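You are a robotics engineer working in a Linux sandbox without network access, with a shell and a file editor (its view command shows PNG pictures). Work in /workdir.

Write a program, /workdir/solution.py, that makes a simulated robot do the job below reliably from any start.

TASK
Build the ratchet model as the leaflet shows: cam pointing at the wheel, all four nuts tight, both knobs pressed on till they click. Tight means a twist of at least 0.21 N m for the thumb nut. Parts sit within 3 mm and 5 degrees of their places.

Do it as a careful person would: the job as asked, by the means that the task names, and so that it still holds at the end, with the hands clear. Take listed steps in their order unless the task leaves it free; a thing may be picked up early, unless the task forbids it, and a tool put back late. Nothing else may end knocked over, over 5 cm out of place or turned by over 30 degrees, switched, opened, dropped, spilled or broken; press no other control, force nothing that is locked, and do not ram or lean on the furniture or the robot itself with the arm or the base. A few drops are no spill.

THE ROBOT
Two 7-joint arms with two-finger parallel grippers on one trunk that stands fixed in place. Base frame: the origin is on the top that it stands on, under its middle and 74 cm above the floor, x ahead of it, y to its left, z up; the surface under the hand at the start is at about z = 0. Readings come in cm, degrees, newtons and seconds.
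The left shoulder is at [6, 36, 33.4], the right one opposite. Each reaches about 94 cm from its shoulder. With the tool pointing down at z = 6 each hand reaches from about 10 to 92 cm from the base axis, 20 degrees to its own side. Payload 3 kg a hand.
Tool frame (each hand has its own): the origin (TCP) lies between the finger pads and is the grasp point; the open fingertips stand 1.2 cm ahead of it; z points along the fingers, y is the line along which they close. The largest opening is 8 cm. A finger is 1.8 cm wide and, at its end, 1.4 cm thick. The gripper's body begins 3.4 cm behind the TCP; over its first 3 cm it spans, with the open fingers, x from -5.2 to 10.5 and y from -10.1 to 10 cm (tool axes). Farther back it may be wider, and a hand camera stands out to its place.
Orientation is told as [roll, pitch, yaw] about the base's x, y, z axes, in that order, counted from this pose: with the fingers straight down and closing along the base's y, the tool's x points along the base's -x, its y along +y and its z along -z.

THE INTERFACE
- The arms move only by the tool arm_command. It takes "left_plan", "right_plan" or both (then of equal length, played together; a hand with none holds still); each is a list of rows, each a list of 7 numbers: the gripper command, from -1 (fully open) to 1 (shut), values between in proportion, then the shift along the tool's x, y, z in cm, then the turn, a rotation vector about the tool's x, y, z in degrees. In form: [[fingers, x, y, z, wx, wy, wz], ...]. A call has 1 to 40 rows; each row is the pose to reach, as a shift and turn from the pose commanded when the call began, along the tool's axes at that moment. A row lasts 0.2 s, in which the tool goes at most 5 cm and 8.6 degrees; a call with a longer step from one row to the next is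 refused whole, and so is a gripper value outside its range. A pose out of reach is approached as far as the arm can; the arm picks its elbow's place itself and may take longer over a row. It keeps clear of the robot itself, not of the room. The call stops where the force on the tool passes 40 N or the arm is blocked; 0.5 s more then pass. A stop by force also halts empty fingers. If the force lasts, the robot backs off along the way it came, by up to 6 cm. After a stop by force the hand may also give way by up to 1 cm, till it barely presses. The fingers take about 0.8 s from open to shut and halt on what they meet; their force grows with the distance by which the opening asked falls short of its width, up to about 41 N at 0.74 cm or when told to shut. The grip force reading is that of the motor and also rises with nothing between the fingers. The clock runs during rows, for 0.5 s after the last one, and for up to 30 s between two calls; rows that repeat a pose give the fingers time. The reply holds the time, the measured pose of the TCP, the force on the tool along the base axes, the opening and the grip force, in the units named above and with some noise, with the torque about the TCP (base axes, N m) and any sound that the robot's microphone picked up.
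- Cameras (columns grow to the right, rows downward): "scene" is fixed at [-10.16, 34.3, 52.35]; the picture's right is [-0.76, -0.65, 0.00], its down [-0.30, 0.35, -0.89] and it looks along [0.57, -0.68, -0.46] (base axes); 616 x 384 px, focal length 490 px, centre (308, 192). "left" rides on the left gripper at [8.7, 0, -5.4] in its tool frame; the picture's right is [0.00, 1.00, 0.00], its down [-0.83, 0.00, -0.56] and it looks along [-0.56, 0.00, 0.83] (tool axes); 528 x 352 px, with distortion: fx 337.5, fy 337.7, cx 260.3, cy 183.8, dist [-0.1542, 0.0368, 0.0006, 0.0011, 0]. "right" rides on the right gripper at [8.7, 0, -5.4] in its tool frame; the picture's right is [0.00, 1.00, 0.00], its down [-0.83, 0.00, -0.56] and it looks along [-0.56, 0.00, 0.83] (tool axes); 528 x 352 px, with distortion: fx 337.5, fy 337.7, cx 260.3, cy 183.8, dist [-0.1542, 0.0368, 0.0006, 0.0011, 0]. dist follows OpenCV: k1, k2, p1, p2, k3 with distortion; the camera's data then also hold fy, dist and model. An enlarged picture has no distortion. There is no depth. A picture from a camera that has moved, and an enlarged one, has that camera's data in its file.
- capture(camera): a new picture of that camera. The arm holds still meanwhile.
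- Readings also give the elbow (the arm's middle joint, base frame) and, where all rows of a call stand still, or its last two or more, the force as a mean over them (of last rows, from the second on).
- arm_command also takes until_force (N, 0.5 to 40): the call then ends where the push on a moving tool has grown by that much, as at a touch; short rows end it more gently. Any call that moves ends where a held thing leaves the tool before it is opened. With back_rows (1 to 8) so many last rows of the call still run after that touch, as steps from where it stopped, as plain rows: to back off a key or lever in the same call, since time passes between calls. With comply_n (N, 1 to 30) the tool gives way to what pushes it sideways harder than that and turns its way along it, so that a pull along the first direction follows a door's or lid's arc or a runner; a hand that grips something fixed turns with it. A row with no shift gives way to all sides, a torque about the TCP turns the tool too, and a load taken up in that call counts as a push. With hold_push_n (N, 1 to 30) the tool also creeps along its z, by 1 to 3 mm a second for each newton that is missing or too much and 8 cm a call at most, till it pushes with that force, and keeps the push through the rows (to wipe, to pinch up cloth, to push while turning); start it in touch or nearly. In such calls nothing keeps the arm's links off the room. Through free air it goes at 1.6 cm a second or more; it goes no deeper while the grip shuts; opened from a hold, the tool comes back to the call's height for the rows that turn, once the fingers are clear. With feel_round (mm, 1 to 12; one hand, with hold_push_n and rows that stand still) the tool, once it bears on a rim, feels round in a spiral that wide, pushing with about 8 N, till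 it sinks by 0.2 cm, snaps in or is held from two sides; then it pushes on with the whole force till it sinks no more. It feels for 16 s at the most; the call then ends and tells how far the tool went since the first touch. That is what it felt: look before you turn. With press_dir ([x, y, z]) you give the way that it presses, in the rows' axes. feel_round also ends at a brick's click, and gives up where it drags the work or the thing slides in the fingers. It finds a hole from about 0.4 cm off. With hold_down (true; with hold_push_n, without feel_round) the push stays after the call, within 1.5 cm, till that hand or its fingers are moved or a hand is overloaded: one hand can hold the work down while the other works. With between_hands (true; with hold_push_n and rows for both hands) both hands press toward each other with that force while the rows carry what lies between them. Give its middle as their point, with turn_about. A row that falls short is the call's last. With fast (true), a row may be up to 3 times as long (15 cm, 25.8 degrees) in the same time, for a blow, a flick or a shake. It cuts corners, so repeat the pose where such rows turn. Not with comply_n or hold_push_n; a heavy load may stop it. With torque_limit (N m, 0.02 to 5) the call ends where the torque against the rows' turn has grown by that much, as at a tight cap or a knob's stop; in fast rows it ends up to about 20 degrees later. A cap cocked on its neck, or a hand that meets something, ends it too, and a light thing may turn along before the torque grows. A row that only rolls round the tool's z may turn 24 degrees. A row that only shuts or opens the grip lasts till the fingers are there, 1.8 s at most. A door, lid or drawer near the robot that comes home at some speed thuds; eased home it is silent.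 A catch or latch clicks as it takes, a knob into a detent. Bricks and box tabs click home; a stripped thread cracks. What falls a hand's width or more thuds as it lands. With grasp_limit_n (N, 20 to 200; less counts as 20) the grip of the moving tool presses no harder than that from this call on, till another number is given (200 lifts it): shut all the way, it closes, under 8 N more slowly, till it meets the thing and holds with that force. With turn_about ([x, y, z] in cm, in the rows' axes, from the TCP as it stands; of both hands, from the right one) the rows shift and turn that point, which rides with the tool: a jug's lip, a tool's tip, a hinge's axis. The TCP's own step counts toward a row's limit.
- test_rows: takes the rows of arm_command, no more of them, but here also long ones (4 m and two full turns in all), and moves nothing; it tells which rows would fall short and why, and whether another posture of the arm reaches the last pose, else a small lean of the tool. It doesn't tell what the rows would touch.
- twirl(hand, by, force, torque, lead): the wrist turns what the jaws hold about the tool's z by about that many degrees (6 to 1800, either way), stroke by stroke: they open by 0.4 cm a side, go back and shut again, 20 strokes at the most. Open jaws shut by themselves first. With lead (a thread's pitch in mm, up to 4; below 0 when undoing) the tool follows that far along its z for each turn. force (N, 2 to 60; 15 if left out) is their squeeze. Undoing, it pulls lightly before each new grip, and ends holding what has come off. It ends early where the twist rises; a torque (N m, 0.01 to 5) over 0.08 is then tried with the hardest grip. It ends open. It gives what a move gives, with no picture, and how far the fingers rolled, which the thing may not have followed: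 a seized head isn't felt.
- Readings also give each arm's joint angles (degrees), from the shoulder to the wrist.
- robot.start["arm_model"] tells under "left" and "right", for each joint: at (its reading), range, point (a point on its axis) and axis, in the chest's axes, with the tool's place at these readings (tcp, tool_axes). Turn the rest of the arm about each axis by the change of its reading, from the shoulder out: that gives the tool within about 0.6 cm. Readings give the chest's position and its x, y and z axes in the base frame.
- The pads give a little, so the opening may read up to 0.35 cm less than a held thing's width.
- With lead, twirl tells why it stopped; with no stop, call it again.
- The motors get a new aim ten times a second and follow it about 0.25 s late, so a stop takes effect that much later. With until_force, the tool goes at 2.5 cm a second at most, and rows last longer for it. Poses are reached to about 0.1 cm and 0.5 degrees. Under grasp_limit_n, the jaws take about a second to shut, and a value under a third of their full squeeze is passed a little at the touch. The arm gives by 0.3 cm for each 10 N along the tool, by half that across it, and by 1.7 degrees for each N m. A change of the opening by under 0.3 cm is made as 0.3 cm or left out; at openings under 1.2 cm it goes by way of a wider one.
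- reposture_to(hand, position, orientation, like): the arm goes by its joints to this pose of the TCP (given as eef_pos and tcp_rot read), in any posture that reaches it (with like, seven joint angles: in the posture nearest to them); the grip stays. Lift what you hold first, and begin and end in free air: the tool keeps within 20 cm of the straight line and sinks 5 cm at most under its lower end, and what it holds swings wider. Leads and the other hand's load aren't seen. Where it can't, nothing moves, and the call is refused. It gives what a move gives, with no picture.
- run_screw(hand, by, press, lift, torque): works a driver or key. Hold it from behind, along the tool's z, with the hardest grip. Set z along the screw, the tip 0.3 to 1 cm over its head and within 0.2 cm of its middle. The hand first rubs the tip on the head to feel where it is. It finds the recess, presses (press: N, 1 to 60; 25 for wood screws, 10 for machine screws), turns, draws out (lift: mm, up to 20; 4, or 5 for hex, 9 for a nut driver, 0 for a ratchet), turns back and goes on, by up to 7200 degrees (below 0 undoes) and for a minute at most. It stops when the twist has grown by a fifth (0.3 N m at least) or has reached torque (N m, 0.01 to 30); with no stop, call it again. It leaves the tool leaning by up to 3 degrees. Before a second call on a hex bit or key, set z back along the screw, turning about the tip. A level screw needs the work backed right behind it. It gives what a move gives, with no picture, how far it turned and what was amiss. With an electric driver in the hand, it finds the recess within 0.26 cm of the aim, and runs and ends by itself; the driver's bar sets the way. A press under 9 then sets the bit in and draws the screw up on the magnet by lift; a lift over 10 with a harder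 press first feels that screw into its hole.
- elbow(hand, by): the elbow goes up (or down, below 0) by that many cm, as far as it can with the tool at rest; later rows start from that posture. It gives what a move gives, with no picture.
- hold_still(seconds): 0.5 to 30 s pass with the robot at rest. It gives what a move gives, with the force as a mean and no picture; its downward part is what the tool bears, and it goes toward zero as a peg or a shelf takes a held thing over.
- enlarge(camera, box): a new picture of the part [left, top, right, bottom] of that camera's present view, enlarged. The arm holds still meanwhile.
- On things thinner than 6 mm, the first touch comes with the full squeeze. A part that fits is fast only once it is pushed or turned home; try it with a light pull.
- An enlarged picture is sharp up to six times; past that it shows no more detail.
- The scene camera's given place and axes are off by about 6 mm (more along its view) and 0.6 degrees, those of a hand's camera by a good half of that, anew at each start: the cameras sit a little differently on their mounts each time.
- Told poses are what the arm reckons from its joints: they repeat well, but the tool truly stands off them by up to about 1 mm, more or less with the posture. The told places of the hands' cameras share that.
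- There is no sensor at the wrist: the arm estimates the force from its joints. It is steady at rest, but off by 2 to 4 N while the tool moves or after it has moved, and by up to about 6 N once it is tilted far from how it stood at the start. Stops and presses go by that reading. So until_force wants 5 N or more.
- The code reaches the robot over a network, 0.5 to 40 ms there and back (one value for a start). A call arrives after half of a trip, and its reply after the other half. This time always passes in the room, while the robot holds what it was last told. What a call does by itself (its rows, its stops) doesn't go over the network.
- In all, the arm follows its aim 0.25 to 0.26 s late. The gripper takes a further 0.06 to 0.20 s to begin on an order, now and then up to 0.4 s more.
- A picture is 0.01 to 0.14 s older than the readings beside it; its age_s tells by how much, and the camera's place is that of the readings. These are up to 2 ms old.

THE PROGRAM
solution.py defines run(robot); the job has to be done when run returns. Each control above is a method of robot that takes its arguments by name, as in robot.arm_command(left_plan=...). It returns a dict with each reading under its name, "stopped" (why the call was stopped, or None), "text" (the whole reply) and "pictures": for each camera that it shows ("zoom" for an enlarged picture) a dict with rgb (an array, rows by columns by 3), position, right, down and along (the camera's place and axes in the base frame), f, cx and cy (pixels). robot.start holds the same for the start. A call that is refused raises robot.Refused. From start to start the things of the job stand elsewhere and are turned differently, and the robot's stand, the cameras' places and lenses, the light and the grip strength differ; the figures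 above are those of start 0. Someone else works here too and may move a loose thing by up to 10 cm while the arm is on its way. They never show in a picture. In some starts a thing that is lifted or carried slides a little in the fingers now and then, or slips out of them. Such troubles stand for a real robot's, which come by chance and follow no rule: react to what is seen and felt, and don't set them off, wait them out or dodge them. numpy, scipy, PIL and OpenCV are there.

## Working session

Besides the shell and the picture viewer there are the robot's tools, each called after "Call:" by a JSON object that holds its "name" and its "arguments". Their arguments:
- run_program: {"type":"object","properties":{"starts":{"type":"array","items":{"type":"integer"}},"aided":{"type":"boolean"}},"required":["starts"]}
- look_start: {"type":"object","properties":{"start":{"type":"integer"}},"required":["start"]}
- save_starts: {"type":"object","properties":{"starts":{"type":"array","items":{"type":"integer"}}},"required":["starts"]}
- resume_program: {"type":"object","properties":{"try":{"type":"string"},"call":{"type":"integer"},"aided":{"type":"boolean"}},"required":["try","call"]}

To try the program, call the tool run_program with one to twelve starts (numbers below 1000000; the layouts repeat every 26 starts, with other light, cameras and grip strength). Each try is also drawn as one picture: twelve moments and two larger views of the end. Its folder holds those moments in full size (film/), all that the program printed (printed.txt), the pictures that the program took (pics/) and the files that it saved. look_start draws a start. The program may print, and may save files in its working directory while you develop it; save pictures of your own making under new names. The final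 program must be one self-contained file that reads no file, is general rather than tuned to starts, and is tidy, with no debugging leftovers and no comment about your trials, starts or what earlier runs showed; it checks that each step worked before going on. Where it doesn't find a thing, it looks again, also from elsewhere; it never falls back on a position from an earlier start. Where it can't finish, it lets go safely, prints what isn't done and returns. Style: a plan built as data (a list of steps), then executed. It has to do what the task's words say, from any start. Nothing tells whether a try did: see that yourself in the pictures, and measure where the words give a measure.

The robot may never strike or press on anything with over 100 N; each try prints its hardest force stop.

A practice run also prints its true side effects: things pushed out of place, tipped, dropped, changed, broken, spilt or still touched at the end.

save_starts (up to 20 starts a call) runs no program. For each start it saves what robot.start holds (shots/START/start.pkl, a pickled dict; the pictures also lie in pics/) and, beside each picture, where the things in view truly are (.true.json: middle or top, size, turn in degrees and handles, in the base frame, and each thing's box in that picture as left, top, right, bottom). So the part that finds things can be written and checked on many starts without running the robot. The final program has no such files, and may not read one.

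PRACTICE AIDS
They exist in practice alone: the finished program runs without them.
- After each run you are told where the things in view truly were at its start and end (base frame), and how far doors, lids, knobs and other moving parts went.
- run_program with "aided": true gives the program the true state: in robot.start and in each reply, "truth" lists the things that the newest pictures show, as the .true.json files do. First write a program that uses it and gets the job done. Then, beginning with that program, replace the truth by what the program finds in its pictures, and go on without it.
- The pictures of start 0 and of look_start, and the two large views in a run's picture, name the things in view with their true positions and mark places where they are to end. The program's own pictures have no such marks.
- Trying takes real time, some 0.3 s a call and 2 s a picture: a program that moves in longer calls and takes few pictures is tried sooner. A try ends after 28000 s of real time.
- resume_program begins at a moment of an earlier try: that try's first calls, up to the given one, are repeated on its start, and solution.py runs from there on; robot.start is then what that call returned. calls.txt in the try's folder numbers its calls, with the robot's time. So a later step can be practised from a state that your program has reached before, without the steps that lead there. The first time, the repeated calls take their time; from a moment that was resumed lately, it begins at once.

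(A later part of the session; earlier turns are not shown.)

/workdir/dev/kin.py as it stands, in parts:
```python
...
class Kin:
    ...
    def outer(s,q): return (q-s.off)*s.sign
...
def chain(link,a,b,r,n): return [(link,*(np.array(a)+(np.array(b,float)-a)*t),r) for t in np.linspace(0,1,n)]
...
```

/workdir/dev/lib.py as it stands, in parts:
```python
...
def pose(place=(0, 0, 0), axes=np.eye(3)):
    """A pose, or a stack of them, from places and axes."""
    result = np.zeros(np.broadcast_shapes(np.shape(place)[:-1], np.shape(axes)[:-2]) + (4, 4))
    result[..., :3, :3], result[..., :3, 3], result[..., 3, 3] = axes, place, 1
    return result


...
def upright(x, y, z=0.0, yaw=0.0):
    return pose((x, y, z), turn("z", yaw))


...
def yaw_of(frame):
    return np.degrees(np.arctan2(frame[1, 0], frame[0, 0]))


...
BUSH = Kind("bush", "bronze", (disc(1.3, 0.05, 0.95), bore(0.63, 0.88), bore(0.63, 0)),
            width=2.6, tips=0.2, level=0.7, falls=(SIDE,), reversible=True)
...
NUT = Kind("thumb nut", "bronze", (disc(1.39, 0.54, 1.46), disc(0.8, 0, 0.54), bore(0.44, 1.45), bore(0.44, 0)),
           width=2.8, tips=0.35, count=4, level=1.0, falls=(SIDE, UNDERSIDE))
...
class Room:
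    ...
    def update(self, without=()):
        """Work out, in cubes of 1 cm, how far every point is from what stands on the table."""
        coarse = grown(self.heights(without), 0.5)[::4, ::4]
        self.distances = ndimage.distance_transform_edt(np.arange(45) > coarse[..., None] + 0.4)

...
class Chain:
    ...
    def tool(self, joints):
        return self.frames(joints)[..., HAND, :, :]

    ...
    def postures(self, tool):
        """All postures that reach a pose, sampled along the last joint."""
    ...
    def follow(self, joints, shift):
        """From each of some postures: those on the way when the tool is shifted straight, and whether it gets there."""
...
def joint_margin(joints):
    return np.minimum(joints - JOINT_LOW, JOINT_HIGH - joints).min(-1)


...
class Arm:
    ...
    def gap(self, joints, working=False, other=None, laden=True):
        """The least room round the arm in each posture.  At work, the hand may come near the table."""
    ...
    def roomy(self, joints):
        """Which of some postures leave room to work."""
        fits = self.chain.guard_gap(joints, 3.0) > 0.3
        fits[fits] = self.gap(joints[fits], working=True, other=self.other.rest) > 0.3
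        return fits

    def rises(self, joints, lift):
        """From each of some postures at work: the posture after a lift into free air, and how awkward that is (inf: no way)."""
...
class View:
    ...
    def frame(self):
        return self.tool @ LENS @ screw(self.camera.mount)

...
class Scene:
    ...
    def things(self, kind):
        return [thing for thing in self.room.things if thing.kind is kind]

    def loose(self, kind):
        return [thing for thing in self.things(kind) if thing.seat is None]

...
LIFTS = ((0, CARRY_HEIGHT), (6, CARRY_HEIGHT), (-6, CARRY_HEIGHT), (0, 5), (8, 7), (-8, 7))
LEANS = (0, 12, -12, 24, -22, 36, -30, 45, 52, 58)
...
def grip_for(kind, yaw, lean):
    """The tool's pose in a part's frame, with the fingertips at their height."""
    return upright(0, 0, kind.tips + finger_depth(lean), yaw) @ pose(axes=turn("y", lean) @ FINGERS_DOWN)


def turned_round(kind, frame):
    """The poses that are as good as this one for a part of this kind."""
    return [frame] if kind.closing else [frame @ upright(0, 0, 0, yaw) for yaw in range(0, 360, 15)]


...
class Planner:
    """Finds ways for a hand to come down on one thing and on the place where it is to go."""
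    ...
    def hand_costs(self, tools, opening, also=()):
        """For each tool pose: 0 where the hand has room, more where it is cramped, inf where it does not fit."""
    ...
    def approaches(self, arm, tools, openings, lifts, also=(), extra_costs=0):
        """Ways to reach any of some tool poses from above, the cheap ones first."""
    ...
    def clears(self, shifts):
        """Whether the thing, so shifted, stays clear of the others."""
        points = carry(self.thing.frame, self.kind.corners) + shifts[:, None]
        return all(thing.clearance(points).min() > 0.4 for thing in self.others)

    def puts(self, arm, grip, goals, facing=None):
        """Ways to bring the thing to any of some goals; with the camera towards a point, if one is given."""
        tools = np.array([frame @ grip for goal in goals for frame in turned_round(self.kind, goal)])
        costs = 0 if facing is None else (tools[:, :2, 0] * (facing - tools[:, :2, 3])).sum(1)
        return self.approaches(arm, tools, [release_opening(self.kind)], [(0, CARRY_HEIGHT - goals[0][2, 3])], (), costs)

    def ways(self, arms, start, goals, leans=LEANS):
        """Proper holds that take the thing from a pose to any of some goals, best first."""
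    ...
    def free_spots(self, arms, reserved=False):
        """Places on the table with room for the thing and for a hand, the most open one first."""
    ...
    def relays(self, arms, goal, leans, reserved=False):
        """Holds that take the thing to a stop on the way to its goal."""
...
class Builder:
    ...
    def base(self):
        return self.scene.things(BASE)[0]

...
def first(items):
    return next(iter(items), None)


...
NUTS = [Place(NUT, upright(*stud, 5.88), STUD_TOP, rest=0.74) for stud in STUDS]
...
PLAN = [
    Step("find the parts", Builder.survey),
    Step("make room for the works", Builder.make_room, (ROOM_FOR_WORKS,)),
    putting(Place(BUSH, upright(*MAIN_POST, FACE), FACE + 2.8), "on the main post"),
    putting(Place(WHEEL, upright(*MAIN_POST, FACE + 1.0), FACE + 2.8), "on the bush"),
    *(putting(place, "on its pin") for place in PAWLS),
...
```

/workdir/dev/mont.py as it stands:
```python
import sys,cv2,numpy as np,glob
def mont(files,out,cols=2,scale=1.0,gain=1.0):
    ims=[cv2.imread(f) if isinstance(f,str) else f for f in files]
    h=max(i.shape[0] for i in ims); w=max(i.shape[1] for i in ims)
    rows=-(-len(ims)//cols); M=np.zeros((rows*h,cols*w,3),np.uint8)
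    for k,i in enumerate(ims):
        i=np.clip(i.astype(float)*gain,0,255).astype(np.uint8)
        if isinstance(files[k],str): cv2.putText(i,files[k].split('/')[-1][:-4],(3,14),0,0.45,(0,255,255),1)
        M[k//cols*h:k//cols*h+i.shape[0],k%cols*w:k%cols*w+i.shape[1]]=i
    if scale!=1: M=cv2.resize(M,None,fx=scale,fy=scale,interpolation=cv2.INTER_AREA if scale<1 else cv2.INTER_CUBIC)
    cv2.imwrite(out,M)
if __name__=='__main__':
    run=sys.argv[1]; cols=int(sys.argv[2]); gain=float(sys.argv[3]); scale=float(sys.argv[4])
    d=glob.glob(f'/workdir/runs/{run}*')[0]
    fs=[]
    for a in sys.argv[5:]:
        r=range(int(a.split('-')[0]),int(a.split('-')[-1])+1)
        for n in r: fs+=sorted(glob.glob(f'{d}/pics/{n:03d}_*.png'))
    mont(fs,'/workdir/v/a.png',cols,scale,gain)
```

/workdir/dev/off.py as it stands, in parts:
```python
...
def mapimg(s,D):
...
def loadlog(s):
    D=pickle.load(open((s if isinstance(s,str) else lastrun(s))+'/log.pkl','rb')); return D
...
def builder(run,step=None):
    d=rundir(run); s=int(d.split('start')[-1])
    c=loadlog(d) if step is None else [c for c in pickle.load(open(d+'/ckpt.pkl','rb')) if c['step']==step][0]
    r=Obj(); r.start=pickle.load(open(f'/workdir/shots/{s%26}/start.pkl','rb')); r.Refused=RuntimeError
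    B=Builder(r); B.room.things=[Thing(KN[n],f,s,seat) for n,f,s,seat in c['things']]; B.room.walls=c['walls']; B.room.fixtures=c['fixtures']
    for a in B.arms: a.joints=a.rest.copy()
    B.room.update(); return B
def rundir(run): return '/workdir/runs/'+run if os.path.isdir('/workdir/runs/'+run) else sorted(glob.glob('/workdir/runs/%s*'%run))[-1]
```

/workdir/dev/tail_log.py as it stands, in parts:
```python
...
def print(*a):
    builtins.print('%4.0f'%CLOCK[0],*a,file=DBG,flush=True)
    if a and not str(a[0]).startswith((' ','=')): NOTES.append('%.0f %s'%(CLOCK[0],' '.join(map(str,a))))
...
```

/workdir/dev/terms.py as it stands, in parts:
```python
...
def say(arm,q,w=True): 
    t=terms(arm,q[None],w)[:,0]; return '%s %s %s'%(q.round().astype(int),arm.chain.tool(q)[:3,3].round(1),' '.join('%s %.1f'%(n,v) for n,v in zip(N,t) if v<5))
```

```bash
cd /workdir; grep -v identify runs/061_start11/dbg.txt | uniq | cut -c1-200 | head -48; echo; grep -v identify runs/061_start18/dbg.txt | uniq | cut -c1-200 | head -14; ls runs/061_start18; cat dev/terms.py
```

```text
  68    43 calibrate base [ 32.48 -16.99   0.   -89.97] d [ 0.   -0.27 -0.41  0.02] 1.00/0.91 T [32.5, -17.0, 3.7] -90.0 t0
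  87 == step 1 make room for the works
  88 == step 2 put the bush on the main post
  88   take spring block right lean 45 lift [ 0.   0.  10.5] cost 68/19 
 100    57 hover spring block [  18.92  -26.32    0.03 -111.44] d [-0.01 -0.13  0.03 -0.67] 0.98/0.80 T [18.5, -26.1, 1.1] -112.0 t0
 106    58 grasp spring block [  18.87  -26.3     0.08 -111.68] d [-0.05  0.02  0.04 -0.23] 1.00/0.99 T [18.5, -26.1, 1.1] -112.0 t0
 109    width 2.92 25.1
 129   take spacer right lean 12 lift [ 5.43 -2.55 10.5 ] cost 84/8 
 141    59 hover spacer [ 23.24 -37.35   0.     3.39] d [-0.14  0.    0.   -1.48] 0.97/0.87 T [23.3, -37.4, 1.9] 91.0 t0
 143 put the bush on the main post: the right hand fell short
 150    60 findbase base [ 32.45 -16.94   0.06 -89.98] d [-0.03  0.04  0.06 -0.01] 1.00/0.30 T [32.5, -17.0, 3.7] -90.0 t0
 150   take spacer right lean 12 lift [0. 0. 5.] cost 91/9 
 169    61 hover spacer [ 23.26 -37.41   0.    10.93] d [ 0.02 -0.06 -0.    6.06] 0.83/0.92 T [23.3, -37.4, 1.9] 91.0 t0
 172    62 grasp spacer [ 23.25 -37.44   0.02  -1.2 ] d [-0.01 -0.02  0.02 -6.07] 0.90/0.81 T [23.3, -37.4, 1.9] 91.0 t0
 176    width 1.73 24.7
 196   take thumb nut right lean 0 lift [ 5.85 -1.35 10.5 ] cost 71/9 
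 213    63 hover thumb nut [ 29.96 -34.71  -0.    -9.8 ] d [ -0.06  -0.08  -0.   -11.84] 0.94/0.71 T [30.0, -34.7, 0.8] -118.0 t0
 218    64 grasp thumb nut [ 29.94 -34.72  -0.01   1.92] d [-0.02 -0.01 -0.01 -0.12] 0.97/0.90 T [30.0, -34.7, 0.8] -118.0 t0
 222    width 2.7 24.3
 240   take green pawl right lean -10 lift [0. 0. 5.] cost 87/12 ROUGH
 254 put the bush on the main post: reposture_to was refused: it found no way there; nothing moved
 262    65 findbase base [ 32.55 -16.92   0.04 -90.01] d [ 0.1   0.02 -0.02 -0.03] 1.00/0.32 T [32.5, -17.0, 3.7] -90.0 t0
 262   take green pawl right lean 4 lift [0. 0. 5.] cost 97/20 ROUGH
 277 put the bush on the main post: reposture_to was refused: it found no way there; nothing moved
 283    66 findbase base [ 32.49 -17.05   0.02 -89.95] d [-0.05 -0.12 -0.02  0.07] 1.00/0.33 T [32.5, -17.0, 3.7] -90.0 t0
 283   take green pawl right lean 6 lift [0. 0. 5.] cost 104/27 ROUGH
 297 put the bush on the main post: reposture_to was refused: it found no way there; nothing moved
 304    67 findbase base [ 32.54 -17.01   0.05 -89.96] d [ 0.05  0.04  0.03 -0.01] 1.00/0.33 T [32.5, -17.0, 3.7] -90.0 t0
 304   take green pawl right lean -7 lift [0. 0. 5.] cost 105/9 ROUGH
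 319 put the bush on the main post: reposture_to was refused: it found no way there; nothing moved
 321    STOP stopped in row 3 (right hand): the arm was blocked (forearm on something outside); the commanded pose is now t
 327    68 findbase base [ 32.44 -16.95   0.07 -90.02] d [-0.1   0.05  0.02 -0.06] 1.00/0.32 T [32.5, -17.0, 3.7] -90.0 t0
 327   take green pawl right lean -11 lift [0. 0. 5.] cost 117/23 ROUGH
 347    69 hover green pawl [ 18.15 -46.8   -0.01 111.87] d [-0.1  -0.06 -0.01 -0.11] 1.00/1.00 T [18.9, -48.9, 1.1] 111.0 t0
 352    width 1.17 25.0
 382 put the bush on the main post: no way was found to bring the bush to its place
 392    74 findbase base [ 32.5  -16.93   0.07 -89.98] d [ 0.05  0.02 -0.    0.03] 1.00/0.34 T [32.5, -17.0, 3.7] -90.0 t0
 392 put the bush on the main post: no way was found to bring the bush to its place
 400    75 findbase base [ 32.5  -16.93   0.07 -89.98] d [-0. -0. -0. -0.] 1.00/0.34 T [32.5, -17.0, 3.7] -90.0 t0
 400 put the bush on the main post: no way was found to bring the bush to its place
 400 GAVE UP 2
 400 real 500s

  74    52 calibrate base [ 29.99 -36.82   0.   -92.6 ] d [0.13 0.26 0.37 0.04] 1.00/1.00 T [30.0, -36.8, 3.7] -93.0 t0
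  77 == step 1 make room for the works
  77   take yellow knob right lean 0 lift [ 0.   0.  10.5] cost 12/8 
  84    53 hover yellow knob [ 43.23 -42.34   0.    -1.98] d [-0.05  0.05  0.    1.09] 0.79/1.00 
  89    54 grasp yellow knob [ 43.13 -42.32  -0.    -4.72] d [-0.09  0.02 -0.   -1.64] 0.72/1.00 
  92    width 2.51 40.8
 108   take purple knob right lean 0 lift [ 0.   0.  10.5] cost 11/10 
 114    55 hover purple knob [ 42.96 -29.31  -0.01 -15.62] d [ 0.    0.01 -0.01 -6.02] 0.72/1.00 
 120    56 grasp purple knob [ 42.99 -29.31  -0.05  -8.7 ] d [ 0.04 -0.   -0.04  0.9 ] 0.76/0.82 
 123    width 3.53 40.0
 172    57 calibrate base [ 30.   -36.8    0.   -92.43] d [0.   0.02 0.   0.17] 1.00/0.89 T [30.0, -36.8, 3.7] -93.0 t0
 180    58 base base [ 30.01 -36.81   0.01 -92.45] d [ 0.02 -0.01  0.01 -0.01] 1.00/0.77 T [30.0, -36.8, 3.7] -93.0 t0
 191    drawn [ -1.4  -0.6 -16.4] 1.16 [2.6 0.  0.3]
 195    drawn [ -0.1   0.5 -15. ] 1.19 [5.  0.  0.3]
calls.txt
dbg.txt
film
film.png
pics
printed.txt
solution.py
from off import *
N='table wall mast other oguard guard hand fore'.split()
def terms(arm,q,working=True):
    keep=np.min; got=[]
    def spy(a,*k,**kw):
        if isinstance(a,list) and len(a)==8: got.append(np.array(a))
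        return keep(a,*k,**kw)
    np.min=spy
    try: arm.gap(q,working=working,other=arm.other.rest)
    finally: np.min=keep
    return got[-1]
def say(arm,q,w=True): 
    t=terms(arm,q[None],w)[:,0]; return '%s %s %s'%(q.round().astype(int),arm.chain.tool(q)[:3,3].round(1),' '.join('%s %.1f'%(n,v) for n,v in zip(N,t) if v<5))
```

```bash
cd /workdir; for d in runs/061_start*; do echo $d $(stat -c %y $d/solution.py | cut -c12-19) $(stat -c %y $d/dbg.txt | cut -c12-19) $(stat -c %y $d/calls.txt | cut -c12-19) $(grep real $d/dbg.txt); done; ls -la runs/061_start18 runs/061_start18/pics | head -20; free -m; nproc; df -h /workdir | tail -1
```

```text
runs/061_start1 01:35:46 01:55:19 00:00:00 1563 real 1170s
runs/061_start10 01:35:57 02:04:55 00:00:00 2218 real 1736s
runs/061_start11 01:35:55 01:44:18 00:00:00 400 real 500s
runs/061_start13 01:35:46 01:57:08 00:00:00 1376 real 1280s
runs/061_start16 01:35:34 01:56:05 00:00:00 1578 real 1229s
runs/061_start18 01:35:35 01:40:54 00:00:00
runs/061_start2 01:35:54 02:02:16 00:00:00 2090 real 1580s
runs/061_start21 01:35:46 02:00:32 00:00:00 1920 real 1484s
runs/061_start25 01:35:47 01:58:12 00:00:00 1711 real 1343s
runs/061_start3 01:35:57 01:59:26 00:00:00 1762 real 1407s
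runs/061_start5 01:35:35 01:56:22 00:00:00 1659 real 1246s
runs/061_start9 01:35:34 01:57:41 00:00:00 1675 real 1325s
runs/061_start18:
total 1672
drwxr-xr-x   4 agent agent    4096 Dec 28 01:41 .
drwxr-xr-x 143 agent agent    4096 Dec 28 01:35 ..
-rw-r--r--   1 agent agent    5569 Jan  1  1970 calls.txt
-rw-r--r--   1 agent agent    6423 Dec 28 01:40 dbg.txt
drwxr-xr-x   2 agent agent    4096 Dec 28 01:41 film
-rw-r--r--   1 agent agent 1534415 Jan  1  1970 film.png
drwxr-xr-x   2 agent agent   12288 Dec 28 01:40 pics
-rw-r--r--   1 agent agent       0 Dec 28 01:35 printed.txt
-rw-r--r--   1 agent agent  131680 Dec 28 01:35 solution.py

runs/061_start18/pics:
total 25904
drwxr-xr-x 2 agent agent  12288 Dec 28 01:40 .
drwxr-xr-x 4 agent agent   4096 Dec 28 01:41 ..
-rw-r--r-- 1 agent agent    268 Jan  1  1970 000_left.json
-rw-r--r-- 1 agent agent 219059 Jan  1  1970 000_left.png
-rw-r--r-- 1 agent agent    270 Jan  1  1970 000_right.json
-rw-r--r-- 1 agent agent 214731 Jan  1  1970 000_right.png
               total        used        free      shared  buff/cache   available
Mem:            3984         373        3277          13         584        3611
Swap:              0           0           0
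2
/dev/vda        252G  7.9G   74G  10% /
```

```bash
cd /workdir/dev; export OMP_NUM_THREADS=1 OPENBLAS_NUM_THREADS=1; cat > /tmp/a.py <<'E'
from terms import *
import resource
B=builder('061_start11'); 
for t in B.room.things: print(t.kind.name,t.frame[:3,3],round(yaw_of(t.frame)))
print(B.room.walls)
im=mapimg(11,loadlog(rundir('061_start11'))); cv2.imwrite('/workdir/v/m.png',cv2.resize(im[60:360,240:540],None,fx=2.5,fy=2.5))
E
PYTHONPATH=. python3 /tmp/a.py
```

```text
Traceback (most recent call last):
  File "/tmp/a.py", line 1, in <module>
    from terms import *
  File "/workdir/dev/terms.py", line 1, in <module>
    from off import *
  File "/workdir/dev/off.py", line 2, in <module>
    from lib import *
  File "/workdir/dev/lib.py", line 12, in <module>
    import cv2
ModuleNotFoundError: No module named 'cv2'
```

View /workdir/v/m.png

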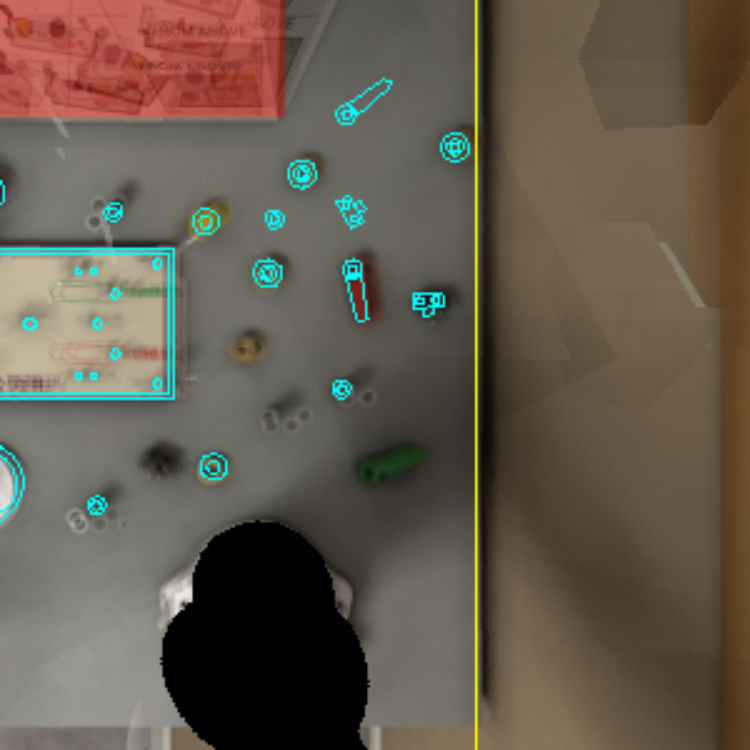

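```bash
cd /workdir/dev; export OMP_NUM_THREADS=1 OPENBLAS_NUM_THREADS=1; cat > diag.py <<'E'
from terms import *
def diag(B,thing,leans=LEANS,step=15):
    P=Planner(B.room,thing); k=thing.kind
    for arm in B.arms:
        for lean in leans:
            tools=np.array([f@grip_for(k,y,lean) for y in k.closing or (0,) for f in ([thing.frame] if k.closing else [thing.frame@upright(0,0,0,a) for a in range(0,360,step)])])
            c=P.hand_costs(tools,k.width+.8,[thing]); ok=tools[c<np.inf]
            s='%s %d hand %d'%(arm.side,lean,len(ok))
            if len(ok):
                q=np.vstack([arm.chain.postures(t) for t in ok]); s+=' post %d'%len(q)
                if len(q):
                    g=arm.gap(q,working=True,other=arm.other.rest); s+=' roomy %d best %s'%((g>.3).sum(),say(arm,q[g.argmax()]))
                    q=q[g>.3]
                    if len(q):
                        t=arm.chain.tool(q)
                        s+=' rises '+str([int((arm.rises(q,a*np.cross(t[:,:3,1],(0,0,1))+(0,0,u))[1]<np.inf).sum()) for a,u in LIFTS])
            print(s)
if __name__=='__main__':
    B=builder('061_start11'); diag(B,B.scene.things(BUSH)[0],step=5)
E
python3 diag.py
```

```text
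right 0 hand 0
right 12 hand 0
right -12 hand 0
right 24 hand 0
right -22 hand 0
right 36 hand 0
right -30 hand 0
right 45 hand 0
right 52 hand 7 post 491 roomy 175 best [  94   54  -58 -159   62   99    6] [ 18.2 -31.5   1.6] table 1.9 guard 0.5 hand 4.8 rises [0, 168, 0, 0, 173, 0]
right 58 hand 0
left 0 hand 0
left 12 hand 0
left -12 hand 0
left 24 hand 0
left -22 hand 0
left 36 hand 0
left -30 hand 0
left 45 hand 0
left 52 hand 7 post 333 roomy 0 best [ -43   73  -39  -69   -9  112 -105] [ 18.2 -31.5   1.6] table 1.0 other 2.3 oguard -0.0
left 58 hand 0
```

```bash
cd /workdir/dev; export OMP_NUM_THREADS=1 OPENBLAS_NUM_THREADS=1; cat > _a.py <<'E'
from terms import *
B=builder('061_start11'); th=B.scene.things(BUSH)[0]; P=Planner(B.room,th); arm=B.arms[0]
for a in range(0,360,5):
    t=th.frame@upright(0,0,0,a)@grip_for(BUSH,0,52)
    c=[P.hand_costs(t,o,[th])[0] for o in (4.2,3.4)]
    if min(c)<np.inf:
        sh=6*np.cross(t[:3,1],(0,0,1))+(0,0,10.5); steps=np.outer((0.12, 0.25, 0.45, 0.7, 1),sh)
        print(a,c,sh,P.hand_costs(pose(steps)@t,3.4,[th]),P.clears(steps))
print([ (a.lift,a.cost) for a in P.approaches(arm,[f@grip_for(BUSH,0,52) for f in turned_round(BUSH,th.frame)],(4.2,3.4),LIFTS,[th])])
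goal=B.base.frame@PLAN[2].arguments[0].seat
t=time.time(); print(first(P.relays(B.arms,goal,LEANS)),time.time()-t)
print(list(P.free_spots(B.arms)))
E
python3 _a.py
```

```text
5 [np.float64(16.584257904247337), np.float64(16.584257904247337)] [ 5.8   1.53 10.5 ] [13.56  0.    0.    0.    0.  ] True
55 [np.float64(inf), np.float64(15.114773936447612)] [ 2.56  5.43 10.5 ] [12.7  inf  0.   0.   0. ] True
325 [np.float64(inf), np.float64(14.772787428106263)] [ 5.43 -2.56 10.5 ] [ inf  inf 9.59 0.   0.  ] True
330 [np.float64(14.097715777175715), np.float64(14.097715777175715)] [ 5.63 -2.08 10.5 ] [9.8 inf inf 0.  0. ] True
340 [np.float64(16.436678949195276), np.float64(16.436678949195276)] [ 5.9  -1.07 10.5 ] [ inf 9.37  inf 0.   0.  ] True
345 [np.float64(12.514330109303494), np.float64(12.514330109303494)] [ 5.97 -0.55 10.5 ] [16.64   inf  6.7   0.    0.  ] True
350 [np.float64(12.145636365915003), np.float64(12.145636365915003)] [ 6.   -0.02 10.5 ] [9.8 inf 0.  0.  0. ] True
[]
None 3.0779976844787598
[array([ 31.75, -37.25,   0.  ]), array([ 48.5, -48. ,   0. ]), array([ 29.  , -48.25,   0.  ]), array([ 44.5 , -16.75,   0.  ]), array([ 19.  , -18.75,   0.  ]), array([48.  , 13.25,  0.  ])]
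```

```bash
cd /workdir/dev; export OMP_NUM_THREADS=1 OPENBLAS_NUM_THREADS=1; cat > _a.py <<'E'
from diag import *
B=builder('061_start13'); print(B.room.walls)
for t in B.room.things:
    if t.seat is None or t.kind is NUT: print(t.kind.name,t.frame[:3,3],round(yaw_of(t.frame)),t.seat is None)
goal=B.base.frame@NUTS[2].seat
for th in B.scene.loose(NUT):
    P=Planner(B.room,th); print(th.frame[:3,3],first(P.ways(B.arms,th.frame,[goal],(0,))) is not None, list(P.free_spots(B.arms)))
    print([ (first(P.puts(a,grip_for(NUT,0,0),[goal])) is not None) for a in B.arms])
    diag(B,th,(0,))
th=B.scene.loose(NUT)[0]; th.frame=goal; diag(B,th,(0,))
im=mapimg(13,loadlog(rundir('061_start13'))); cv2.imwrite('/workdir/v/m.png',cv2.resize(im[20:360,260:600],None,fx=2.2,fy=2.2))
E
python3 _a.py; grep -v identify ../runs/061_start13/dbg.txt | grep -v -E "stroke|base base|hold|down|width|twists" | cut -c1-150 | sed -n 18,48p
```

```text
[(array([0., 1.]), np.float64(-82.7)), (array([-1.,  0.]), np.float64(-72.75))]
yellow knob [ 46.92 -49.54   0.  ] 7 True
purple knob [ 29.99 -12.08   0.  ] 60 True
thumb nut [ 46.56 -31.87   5.95] -172 False
thumb nut [ 48.16 -43.77   5.95] 98 False
thumb nut [ 31.41 -63.57  -0.  ] 14 True
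thumb nut [ 45.9 -74.8   0. ] 2 True
base [ 38.44 -39.02   0.07] 8 True
[ 31.41 -63.57  -0.  ] False [array([ 32.75, -20.25,   0.  ]), array([ 40.75, -19.  ,   0.  ]), array([ 24.75, -21.25,   0.  ]), array([ 36.5, -12. ,   0. ]), array([ 23.5 , -13.25,   0.  ]), array([ 44.75, -12.  ,   0.  ])]
[False, False]
right 0 hand 24 post 2029 roomy 2029 best [  -7   25  -27 -151   62  167 -123] [ 31.4 -63.6   1.5]  rises [679, 805, 748, 1099, 891, 819]
left 0 hand 24 post 0
[ 45.9 -74.8   0. ] False [array([ 32.75, -20.25,   0.  ]), array([ 40.75, -19.  ,   0.  ]), array([ 24.75, -21.25,   0.  ]), array([ 36.5, -12. ,   0. ]), array([ 23.5 , -13.25,   0.  ]), array([ 44.75, -12.  ,   0.  ])]
[False, False]
right 0 hand 6 post 258 roomy 258 best [ -73   39   26 -121  -37  153  129] [ 45.9 -74.8   1.5] wall 3.2 rises [240, 0, 238, 246, 0, 207]
left 0 hand 6 post 0
right 0 hand 24 post 1790 roomy 1442 best [ -64   18   53 -153  136  201 -129] [ 30.3 -46.2   7.5]  rises [0, 76, 52, 0, 90, 66]
left 0 hand 24 post 0
 172    80 grasp green pawl [ 15.87 -64.42  -0.02 -26.96] d [-0.04  0.   -0.02 -0.18] 0.98/1.00 T [14.0, -63.4, 1.1] -28.0 t0
 192    86 placed green pawl [ 34.29 -35.4    1.59  21.77] d [ 0.01 -0.01 -0.03 -0.36] 0.90/0.95 T [32.2, -36.2, 2.7] 21.0 t0
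 192    placed [ 0.01 -0.01 -0.03 -0.36]
 194 == step 5 put the red pawl on its pin
 194   take red pawl right lean 0 lift [ 0.   0.  10.5] cost 54/35 
 201    87 hover red pawl [ 15.23 -77.37  -0.   -96.37] d [-0.3  -0.09 -0.   -0.38] 0.97/1.00 T [15.5, -75.2, 1.1] -95.0 t0
 206    88 grasp red pawl [ 15.22 -77.32  -0.01 -96.4 ] d [-0.01  0.05 -0.   -0.03] 0.96/0.98 T [15.5, -75.2, 1.1] -95.0 t0
 228    94 placed red pawl [ 36.51 -41.     1.56  22.17] d [ 0.03  0.01 -0.06  0.09] 0.90/0.93 T [34.5, -41.8, 2.7] 23.0 t0
 228    placed [ 0.03  0.   -0.06  0.09]
 229 == step 6 put the cam between the pawls, pointing at the wheel
 229    96 placed green pawl [ 34.26 -35.4    1.5   21.83] d [ 0.04  0.05 -0.12 -0.24] 0.92/0.71 T [32.2, -36.2, 2.7] 21.0 t0
 229    placed [ 0.05  0.03 -0.12 -0.24]
 229    98 placed red pawl [ 36.51 -40.99   1.54  22.2 ] d [ 0.03  0.01 -0.07  0.12] 0.91/0.77 T [34.5, -41.8, 2.7] 23.0 t0
 229    placed [ 0.03  0.   -0.07  0.12]
 229   take cam right lean 0 lift [0. 0. 5.] cost 56/68 
 240    99 hover cam [ 14.95 -16.43  -0.04 -23.07] d [   0.1     0.05   -0.04 -147.98] 0.96/1.00 T [14.4, -16.3, 2.9] -24.0 t0
 240 put the cam between the pawls, pointing at the wheel: the cam stands otherwise than was thought
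 254    102 placed green pawl [ 34.22 -35.33   1.31  22.08] d [ 0.03  0.03 -0.31 -0.03] 0.97/0.43 T [32.2, -36.2, 2.7] 21.0 t0
 254    placed [ 0.04  0.02 -0.31 -0.03]
 254    104 placed red pawl [ 36.44 -40.91   1.71  22.29] d [-0.    0.01  0.11  0.18] 0.87/0.75 T [34.5, -41.8, 2.7] 23.0 t0
 254    placed [0.   0.01 0.11 0.18]
 254   take cam right lean 0 lift [0. 0. 5.] cost 57/66 
 266    105 hover cam [ 14.95 -16.43  -0.02 -23.8 ] d [-0.01 -0.01  0.01 -0.73] 0.82/0.94 T [14.4, -16.3, 2.9] -24.0 t0
 269    106 grasp cam [ 14.98 -16.42   0.02 -24.85] d [ 0.03  0.01  0.04 -1.05] 0.88/0.80 T [14.4, -16.3, 2.9] -24.0 t0
 299    112 placed cam [ 33.75 -38.79   1.64  21.02] d [ 0.01  0.01  0.06 -1.13] 0.88/0.98 T [33.2, -39.1, 4.5] 21.0 t0
 299    placed [ 0.01  0.    0.06 -1.13]
 300 == step 7 put the spring block beside the green pawl
 300    114 placed green pawl [ 34.28 -35.35   1.51  22.19] d [ 0.01 -0.02 -0.08  0.03] 0.93/1.00 T [32.2, -36.2, 2.7] 21.0 t0
 300    placed [ 0.01 -0.02 -0.08  0.03]
 300   take spring block right lean -30 lift [ 4.86 -3.52 10.5 ] cost 66/42 
 308    115 hover spring block [ 11.97 -51.36   0.01  54.45] d [ 0.04 -0.14  0.01  0.4 ] 1.00/1.00 T [12.2, -51.6, 1.1] 54.0 t0
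```

View /workdir/v/m.png

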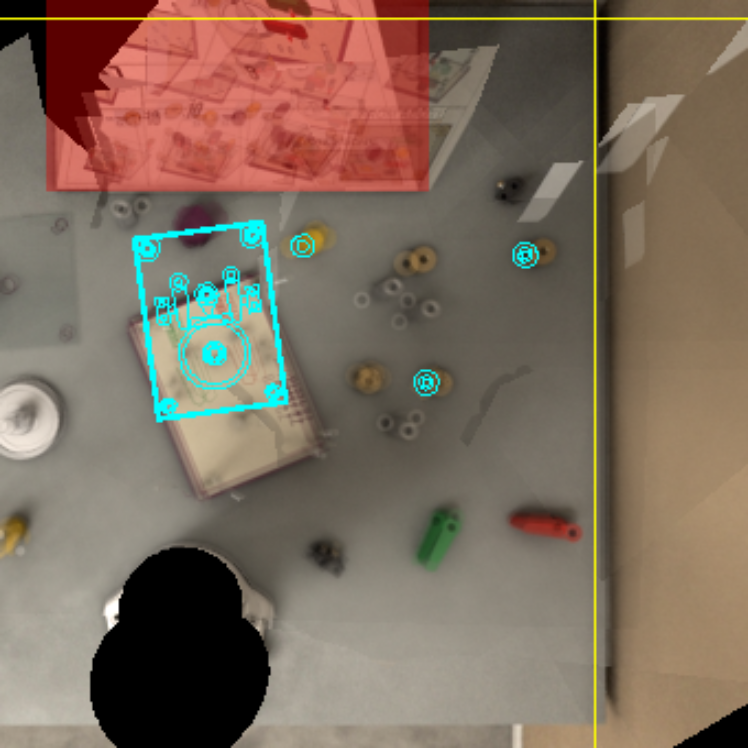

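```bash
cd /workdir/dev; export OMP_NUM_THREADS=1 OPENBLAS_NUM_THREADS=1; cat > _a.py <<'E'
from diag import *
B=builder('061_start13'); arm=B.arms[0]
goal=B.base.frame@NUTS[2].seat
th=B.scene.loose(NUT)[0]; P=Planner(B.room,th)
tools=[f@grip_for(NUT,0,0) for f in turned_round(NUT,goal)]
q=np.vstack([arm.chain.postures(t) for t in tools]); q=q[arm.roomy(q)]
path,poss=arm.chain.follow(q,np.tile((0,0,4.6),(len(q),1))); print(len(q),poss.sum())
h=path[-1]; g=arm.gap(h,other=arm.other.rest,laden=False)
for k in np.argsort(-g)[:3]: print(poss[k],say(arm,h[k],False))
k=np.argmax(g); print(path[:,k].round(1))
st=np.abs(np.diff(path,axis=0)).max(-1); print((st.max(0)<8).sum(),(st[-1]<1).sum(),(joint_margin(path).min(0)>1.5).sum())
E
python3 _a.py
```

```text
1442 0
False [  11    7  -37 -149 -170  205  -27] [ 30.3 -46.2  12.1] table 3.8
False [  11    7  -37 -149 -170  205  -12] [ 30.3 -46.2  12.1] table 3.8
False [  11    7  -37 -149 -170  205    3] [ 30.3 -46.2  12.1] table 3.8
[[  -0.5   14.7  -28.5 -149.7 -157.8  198.6  -27. ]
 [   2.3   13.2  -30.7 -149.7 -160.   200.   -24.3]
 [   4.9   11.7  -32.7 -149.6 -162.4  201.4  -21.4]
 [   7.3   10.2  -34.5 -149.6 -165.   202.7  -18.4]
 [   9.5    8.6  -36.  -149.5 -167.6  204.1  -15.2]
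 [  11.4    6.9  -37.2 -149.4 -170.3  205.4  -12. ]
 [  11.4    6.9  -37.1 -149.4 -170.3  205.4  -12. ]]
1398 1442 0
```

```bash
cd /workdir/dev; export OMP_NUM_THREADS=1 OPENBLAS_NUM_THREADS=1; cat >> _a.py <<'E'
q=arm.chain.postures(tools[0]); g=arm.gap(q,working=True,other=arm.other.rest)
path,poss=arm.chain.follow(q,np.tile((0,0,4.6),(len(q),1)))
for k in range(0,len(q),2): print(q[k].round().astype(int),'%.1f'%g[k],path[-1,k].round().astype(int),'%.1f'%joint_margin(path[:,k]).min())
E
python3 _a.py | tail -42
```

```text
 [  11.4    6.9  -37.2 -149.4 -170.3  205.4  -12. ]
 [  11.4    6.9  -37.1 -149.4 -170.3  205.4  -12. ]]
1398 1442 0
[ -41   14   23 -149  162  198 -144] 7.5 [ -50    6   30 -149  173  205 -156] -8.6
[ -45   15   29 -150  157  199 -138] 7.5 [ -58    7   38 -149  170  205 -153] -5.9
[ -50   15   35 -150  152  199 -132] 7.5 [ -65    8   47 -150  167  206 -150] -2.7
[ -55   16   41 -151  147  200 -126] 7.5 [ -73    9   55 -150  163  206 -145] 0.0
[ -60   17   47 -152  142  200 -120] 7.5 [ -79   11   63 -150  158  206 -139] -0.5
[ -64   18   53 -153  136  201 -114] 7.5 [ -85   13   71 -151  152  207 -132] -1.3
[ -69   20   58 -154  131  202 -108] 7.5 [ -90   16   77 -152  146  209 -125] -2.6
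[ -73   22   63 -155  125  204 -102] 7.2 [ -93   20   82 -153  138  211 -117] -4.6
[  94   64  -81 -171   94  117  -39] 1.7 [ 101   67  -95 -173   82  113  -35] 0.7
[-147   98   74 -172 -107   84   63] -2.3 [-146  101   85 -173  -96   79   64] -2.4
[  31   24  -67 -157 -120  206  126] 0.7 [  50   24  -86 -155 -132  213  139] -7.0
[  27   21  -62 -155 -126  204  132] 1.9 [  47   19  -82 -153 -139  210  147] -4.3
[  23   19  -57 -154 -132  202  138] 3.1 [  44   16  -76 -152 -146  208  155] -2.4
[  18   18  -52 -153 -137  201  144] 4.6 [  39   13  -70 -151 -153  207  163] -1.2
[  14   17  -46 -152 -142  200  150] 6.1 [  33   10  -62 -150 -159  206  169] -5.3
[   9   16  -41 -151 -148  200  156] 7.1 [  26    9  -54 -150 -163  206  175] -10.8
[   4   15  -35 -150 -153  199  162] 7.1 [  19    8  -46 -150 -167  206  179] -15.3
[ 137  -14 -154 -149  160  199 -141] 7.5 [ 126   -7 -146 -149  171  205 -155] -7.3
[ 132  -15 -148 -150  155  199 -135] 7.5 [ 118   -7 -138 -149  168  206 -152] -4.4
[ 127  -16 -142 -151  150  199 -129] 7.5 [ 111   -8 -129 -150  165  206 -147] -0.9
[ 123  -16 -136 -152  144  200 -123] 7.5 [ 104  -10 -121 -150  161  206 -142] -0.2
[ 118  -18 -130 -153  139  201 -117] 7.5 [  98  -12 -113 -151  155  207 -136] -0.9
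[ 114  -19 -125 -154  134  202 -111] 7.5 [  92  -15 -106 -152  149  208 -129] -1.9
[ 109  -21 -119 -155  128  203 -105] 6.9 [  88  -18 -100 -153  142  210 -121] -3.5
[ 105  -23 -114 -156  122  205  -99] 6.0 [  86  -22  -96 -154  135  212 -113] -5.9
[ -81  -88  103 -172  103   94  -36] 1.9 [ -80  -90   92 -173   92   90  -36] 1.0
[  37  -83 -102 -172 -101   98   66] -3.2 [  35  -86  -91 -173  -90   94   65] 1.0
[-151  -23  115 -156 -123  205  129] 1.3 [-131  -22   96 -154 -136  212  143] -5.5
[-155  -20  120 -155 -129  203  135] 2.4 [-134  -17  101 -153 -143  209  151] -3.3
[-160  -19  125 -153 -134  202  141] 3.7 [-138  -14  107 -151 -150  208  159] -1.8
[  91   43  -84 -171   86  138  -39] 1.3 [ 104   49 -102 -174   73  130  -31] -0.2
[  89   20  -89 -173   72  158  -33] 0.5 [ 110   38 -110 -175   64  140  -26] -1.3
[  92   13  -94 -174   62  165  -27] -0.1 [ 112   35 -113 -176   61  143  -24] -1.7
[-135   17   91 -173  -68  162   60] -3.3 [-156   37  111 -175  -63  142   55] -1.5
[-134   29   86 -172  -79  150   66] -3.7 [-153   41  107 -175  -68  137   57] -0.9
[ -91  -27   93 -172   77  152  -36] 0.9 [ -72  -40   72 -175   67  138  -28] -1.0
[ -90  -16   89 -173   67  162  -30] 0.3 [ -69  -36   68 -176   63  142  -25] -1.5
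[  43  -14  -86 -174  -63  164   57] -2.6 [  23  -35  -67 -176  -62  143   54] -1.7
[  46  -22  -92 -172  -73  157   63] -3.4 [  25  -38  -70 -175  -65  140   56] -1.3
```

```bash
cd /workdir/dev; export OMP_NUM_THREADS=1 OPENBLAS_NUM_THREADS=1; cat > _a.py <<'E'
from diag import *
B=builder('061_start13'); arm=B.arms[0]
print([j['range'] for j in arm.robot.start['arm_model']['right']['joints']] if 'joints' in arm.robot.start['arm_model']['right'] else arm.robot.start['arm_model']['right'])
B.room.things=[]; B.room.fixtures*=0; B.room.update()
for r in np.arange(16,31,1.0):
    goal=upright(6+r*np.cos(-.4),-36+r*np.sin(-.4),5.88)
    tools=[f@grip_for(NUT,0,0) for f in turned_round(NUT,goal)][::4]
    q=np.vstack([arm.chain.postures(t) for t in tools]); q=q[arm.roomy(q)]
    t=arm.chain.tool(q)
    print(r,len(q),[int((arm.rises(q,np.array(s))[1]<np.inf).sum()) if len(q) else 0 for s in ((0,0,4.6),(0,0,3.5),(0,0,2.6),(3.7,-1.5,4.6),(-3.7,1.5,4.6))])
E
python3 _a.py | cut -c1-600
```

```text
{'at': [-82.12, -45.04, -6.25, 158.97, -4.75, 65.95, -84.67], 'range': [[-164.0, 164.0], [-99.0, 99.0], [-164.0, 164.0], [6.0, 174.0], [-164.0, 164.0], [-33.0, 179.0], [-209.0, 119.0]], 'point': [[6.0, -36.0, 0.0], [6.0, -36.0, 0.0], [2.93, -13.85, 22.33], [2.84, -19.71, 28.13], [5.78, -58.03, 20.01], [5.78, -58.03, 20.01], [6.62, -66.79, 9.32]], 'axis': [[0.0, 0.0, 1.0], [0.9905, 0.1372, 0.0], [-0.0971, 0.7009, 0.7066], [0.9952, 0.0601, 0.0771], [0.0865, -0.9093, -0.4071], [0.9956, 0.0941, 0.0014], [0.0014, -0.0004, -1.0]], 'slides': [False, False, False, False, False, False, False], 'tcp': [
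16.0 32 [0, 0, 0, 0, 0]
17.0 52 [0, 0, 0, 0, 0]
18.0 70 [0, 0, 0, 8, 0]
19.0 129 [0, 0, 0, 6, 0]
20.0 201 [0, 0, 0, 0, 0]
21.0 322 [0, 20, 134, 0, 0]
22.0 328 [0, 90, 152, 0, 0]
23.0 314 [10, 105, 159, 0, 0]
24.0 314 [0, 95, 171, 0, 0]
25.0 350 [0, 70, 146, 0, 0]
26.0 370 [0, 55, 117, 24, 0]
27.0 362 [12, 12, 97, 48, 0]
28.0 337 [36, 36, 86, 66, 0]
29.0 321 [36, 48, 48, 86, 0]
30.0 362 [48, 48, 48, 76, 0]
```

```bash
cd /workdir; for f in runs/*/solution.py; do echo "$(echo $f | cut -d/ -f2) $(grep -m1 '^JOINT_HIGH' $f)"; done | awk '{k=$0; sub(/^[^ ]+ /,"",k); if (k!=p) print; p=k}'; grep -l "206" dev/*.py
```

```text
011_start0 JOINT_HIGH = np.array([164.0, 99.0, 164.0, -6.0, 164.0, 213.0, 164.0])
060_start1 JOINT_HIGH = np.array([164.0, 99.0, 164.0, -6.0, 164.0, 206.0, 164.0])
dev/lib.py
```

```bash
cd /workdir; ls runs | tail -40 | tr '\n' ' '; echo; grep -h -B2 -A3 -E "LEG|blocked" runs/05[5-9]*/dbg.txt runs/060*/dbg.txt | uniq | cut -c1-200 | grep -E "LEG|blocked|refused|fell short" | sed -E 's/; the commanded.*//' | head -30; head -50 dev/guard6.py
```

```text
056_start12 056_start13 056_start15 056_start16 056_start2 056_start3 056_start5 056_start6 057_start0 057_start10 057_start11 057_start16 057_start3 058_start1 058_start12 058_start2 059_start1 059_start12 059_start13 059_start2 060_start1 060_start12 060_start13 060_start2 060_start4 060_start7 060_start8 060_start9 061_start1 061_start10 061_start11 061_start13 061_start16 061_start18 061_start2 061_start21 061_start25 061_start3 061_start5 061_start9 
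 720    STOP stopped (right hand): the arm was blocked (arm near the robot's body)
 324    STOP stopped in row 1 (right hand): the arm was blocked (forearm on something outside)
1325    STOP stopped (right hand): the arm was blocked (arm near the robot's body)
1326    STOP stopped (right hand): the arm was blocked (arm near the robot's body)
 448    STOP stopped (right hand): the arm was blocked (arm near the robot's body)
 234    STOP stopped (right hand): the arm was blocked (forearm on something outside)
from guard import QB,R as RP
from off import *
from scipy.optimize import least_squares
room,cams=world(0); ARM={k:c.arm for k,c in cams.items()}
D=pickle.load(open('guardD.pkl','rb'))
D+=[dict(side='right',q=q,op=8,run='054') for q in QB]
for s in (0,11,16,3):
    for o in pickle.load(open('/workdir/runs/057_start%d/guard.pkl'%s,'rb')):
        if 'err' in o and length(o['err'][:3])>.3 and 'body' in o['test']: D.append(dict(side='right',q=o['q1'],op=o['a']['opening'],run='057'))
rng=np.random.default_rng(0); D=[d for d in D if d['run'] in('054','057') or rng.random()<.6]
FO=np.array([ARM[d['side']].chain.frames(d['q']) for d in D]); FI=np.array([ARM['right'].chain.frames(d['q'] if d['side']=='right' else d['other']) for d in D]); OP=np.array([d['op'] for d in D])
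CAPS=[(0,(0,0,3),(1,.6,12),7.8,4),(1,(0.3,.6,-20.8),(-2.4,-2.4,-6),7.1,5),(2,(0,-3.9,-10),(0,-4.1,9.8),7,5),(2,(.6,-6.5,2.3),(.2,-18.8,-.7),6,4),
 (5,(-.3,8.1,.7),(0,0,0),5.3,3),(6,(7.9,5.2,0),(10.3,-.9,0),3.1,3),(6,(0,0,1),(8,0,0),4,3),(7,(0,0,7),(7.8,4.9,4.7),1.1,3),
 (8,(0,-8.5,-5),(0,8.5,-5),3.2,7),(8,(0,-7.5,-7.5),(0,7.5,-7.5),3.8,6),(8,(9,0,-6),(8,0,-8),3,2),(8,(-4,0,-6),(-4,0,-7),3,2),('f',(0,.7,.5),(0,1.4,-2.5),2.4,3)]
x0=np.concatenate([np.r_[a,b,r] for _,a,b,r,_ in CAPS]).astype(float)
def balls(x):
    I=[];O=[];NI=[];NO=[]
    for k,(l,_,_,_,n) in enumerate(CAPS):
        p=x[7*k:7*k+7]; c=np.linspace(p[:3],p[3:6],n)
        if l=='f':
            for sg in (1,-1):
                cc=(c+OP[:,None,None]*np.array([0,.5,0]))*(1,sg,1); O.append((np.einsum('nij,nkj->nki',FO[:,8,:3,:3],cc)+FO[:,8,None,:3,3],np.full(n,p[6]))); NO+=[k]*n
        else:
            F=(FI if l<3 else FO)[:,l]; (I if l<3 else O).append((c@np.swapaxes(F[:,:3,:3],1,2)+F[:,None,:3,3],np.full(n,p[6]))); (NI if l<3 else NO).extend([k]*n)
    return [np.concatenate([a[i] for a in A],1-i) for A in (I,O) for i in (0,1)],np.array(NI),np.array(NO)
def G(x):
    (ci,ri,co,ro),NI,NO=balls(x); s=(co**2).sum(-1)[...,None]+(ci**2).sum(-1)[:,None]-2*co@np.swapaxes(ci,1,2)
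    return np.sqrt(s)-ro[:,None]-ri,NI,NO
def res(x): return np.r_[G(x)[0].min((1,2)),.25*(x-x0)]
if __name__=='__main__':
    x=x0
    for f in (1.,.3):
        x=least_squares(res,x,loss='cauchy',f_scale=f,max_nfev=14,diff_step=None).x
    np.save('guardx.npy',x); g,NI,NO=G(x); e=g.min((1,2)); k=g.reshape(len(D),-1).argmin(1); a,b=NO[k//len(NI)],NI[k%len(NI)]
    for j,c in enumerate(CAPS): print(j,c[0],x[7*j:7*j+7].round(1))
    for p in sorted(set(zip(a,b))):
        s=(a==p[0])&(b==p[1])
        if s.sum()>3: print(p,s.sum(),np.percentile(e[s],[1,10,50,90,99]).round(1))
    for r in ('054','057','058','059'): s=np.array([d['run']==r for d in D]); print(r,s.sum(),np.percentile(e[s],[1,10,50,90,95,99]).round(1))
```

```bash
cd /workdir/dev; export OMP_NUM_THREADS=1 OPENBLAS_NUM_THREADS=1; cat > _a.py <<'E'
from off import *
for d in sorted(glob.glob('/workdir/runs/05[5689]*')+glob.glob('/workdir/runs/060*')):
    if not os.path.exists(d+'/log.pkl'): continue
    L=loadlog(d)['log']; q=np.array([np.r_[v['joints'],l['clock']] for l in L for v in l['views']])
    if len(q): print(d[14:],len(q),(q[:,5]>206).sum(),q[q[:,5].argmax()].round())
E
python3 _a.py; cd ..; grep -B4 -A3 -E "blocked" runs/05[5-9]*/dbg.txt | uniq | cut -c6-170 | grep -v identify | head -50
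```

```text
056_start0 300 57 [-111.   18.   87. -152.  145.  213. -141.  685.]
056_start1 316 52 [  88.   15.  -95. -152. -153.  213.  105.  310.]
056_start10 152 22 [  45.   -2.  -17. -156. -159.  211.  -83.  146.]
056_start11 94 0 [  -6.  -38.   -5. -162.   -0.  163. -147.   50.]
056_start12 294 47 [ -50.   19.   76. -148.  142.  213. -143.  914.]
056_start13 732 24 [ -68.   18.   16. -155.  159.  211.   50.  323.]
056_start15 263 26 [  84.   20.  -83. -151. -140.  213.  152.  548.]
056_start16 136 5 [  10.   19.   42. -148.  160.  211.   76.  444.]
056_start2 162 4 [  88.   24.  -80. -152. -155.  212.  136.  275.]
056_start3 132 15 [  37.    5.   -1. -154. -162.  210. -104.   94.]
056_start5 382 0 [  -1.  -40.   -3. -163.  -10.  162. -133.   47.]
056_start6 302 71 [  78.   21. -100. -159. -138.  212.  103. 1065.]
060_start1 133 0 [ -76.   -5.   42. -166. -135.  203.  -81.  177.]
060_start12 51 0 [   4.   19.   -1. -158.    5.  177.  145.   79.]
060_start13 409 0 [  33.   23.   21. -161.   12.  193.    8.   87.]
060_start2 57 0 [  17.   14.   -1. -168.   -3.  182.  107.   80.]
060_start4 178 0 [  86.   14.  -48. -150. -152.  202.  142.  238.]
060_start7 37 0 [  43.  -15.    4. -164.    2.  148. -144.   65.]
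060_start8 31 0 [  46.  -12.   -2. -160.   -1.  148. -145.   71.]
060_start9 221 0 [ 121.   12.  -39. -152. -159.  200.  134.  189.]
057_start0/dbg.txt-  42    STOP stopped (right hand): the force on the tool passed its limit at 48 N (the readings are from after the stop); t
057_start0/dbg.txt: 720    STOP stopped (right hand): the arm was blocked (arm near the robot's body); the commanded pose is now the measured 
057_start0/dbg.txt-1058    STOP stopped (right hand): the force on the tool passed its limit at 40 N (the readings are from after the stop); t

057_start11/dbg.txt: 324    STOP stopped in row 1 (right hand): the arm was blocked (forearm on something outside); the commanded pose is now t

059_start1/dbg.txt-1324    STOP stopped (right hand): the force on the tool passed its limit at 40 N (the readings are from after the stop); t
059_start1/dbg.txt:1325    STOP stopped (right hand): the arm was blocked (arm near the robot's body); the commanded pose is now the measured 
059_start1/dbg.txt:1326    STOP stopped (right hand): the arm was blocked (arm near the robot's body); the commanded pose is now the measured 

059_start2/dbg.txt: 448    STOP stopped (right hand): the arm was blocked (arm near the robot's body); the commanded pose is now the measured 
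```

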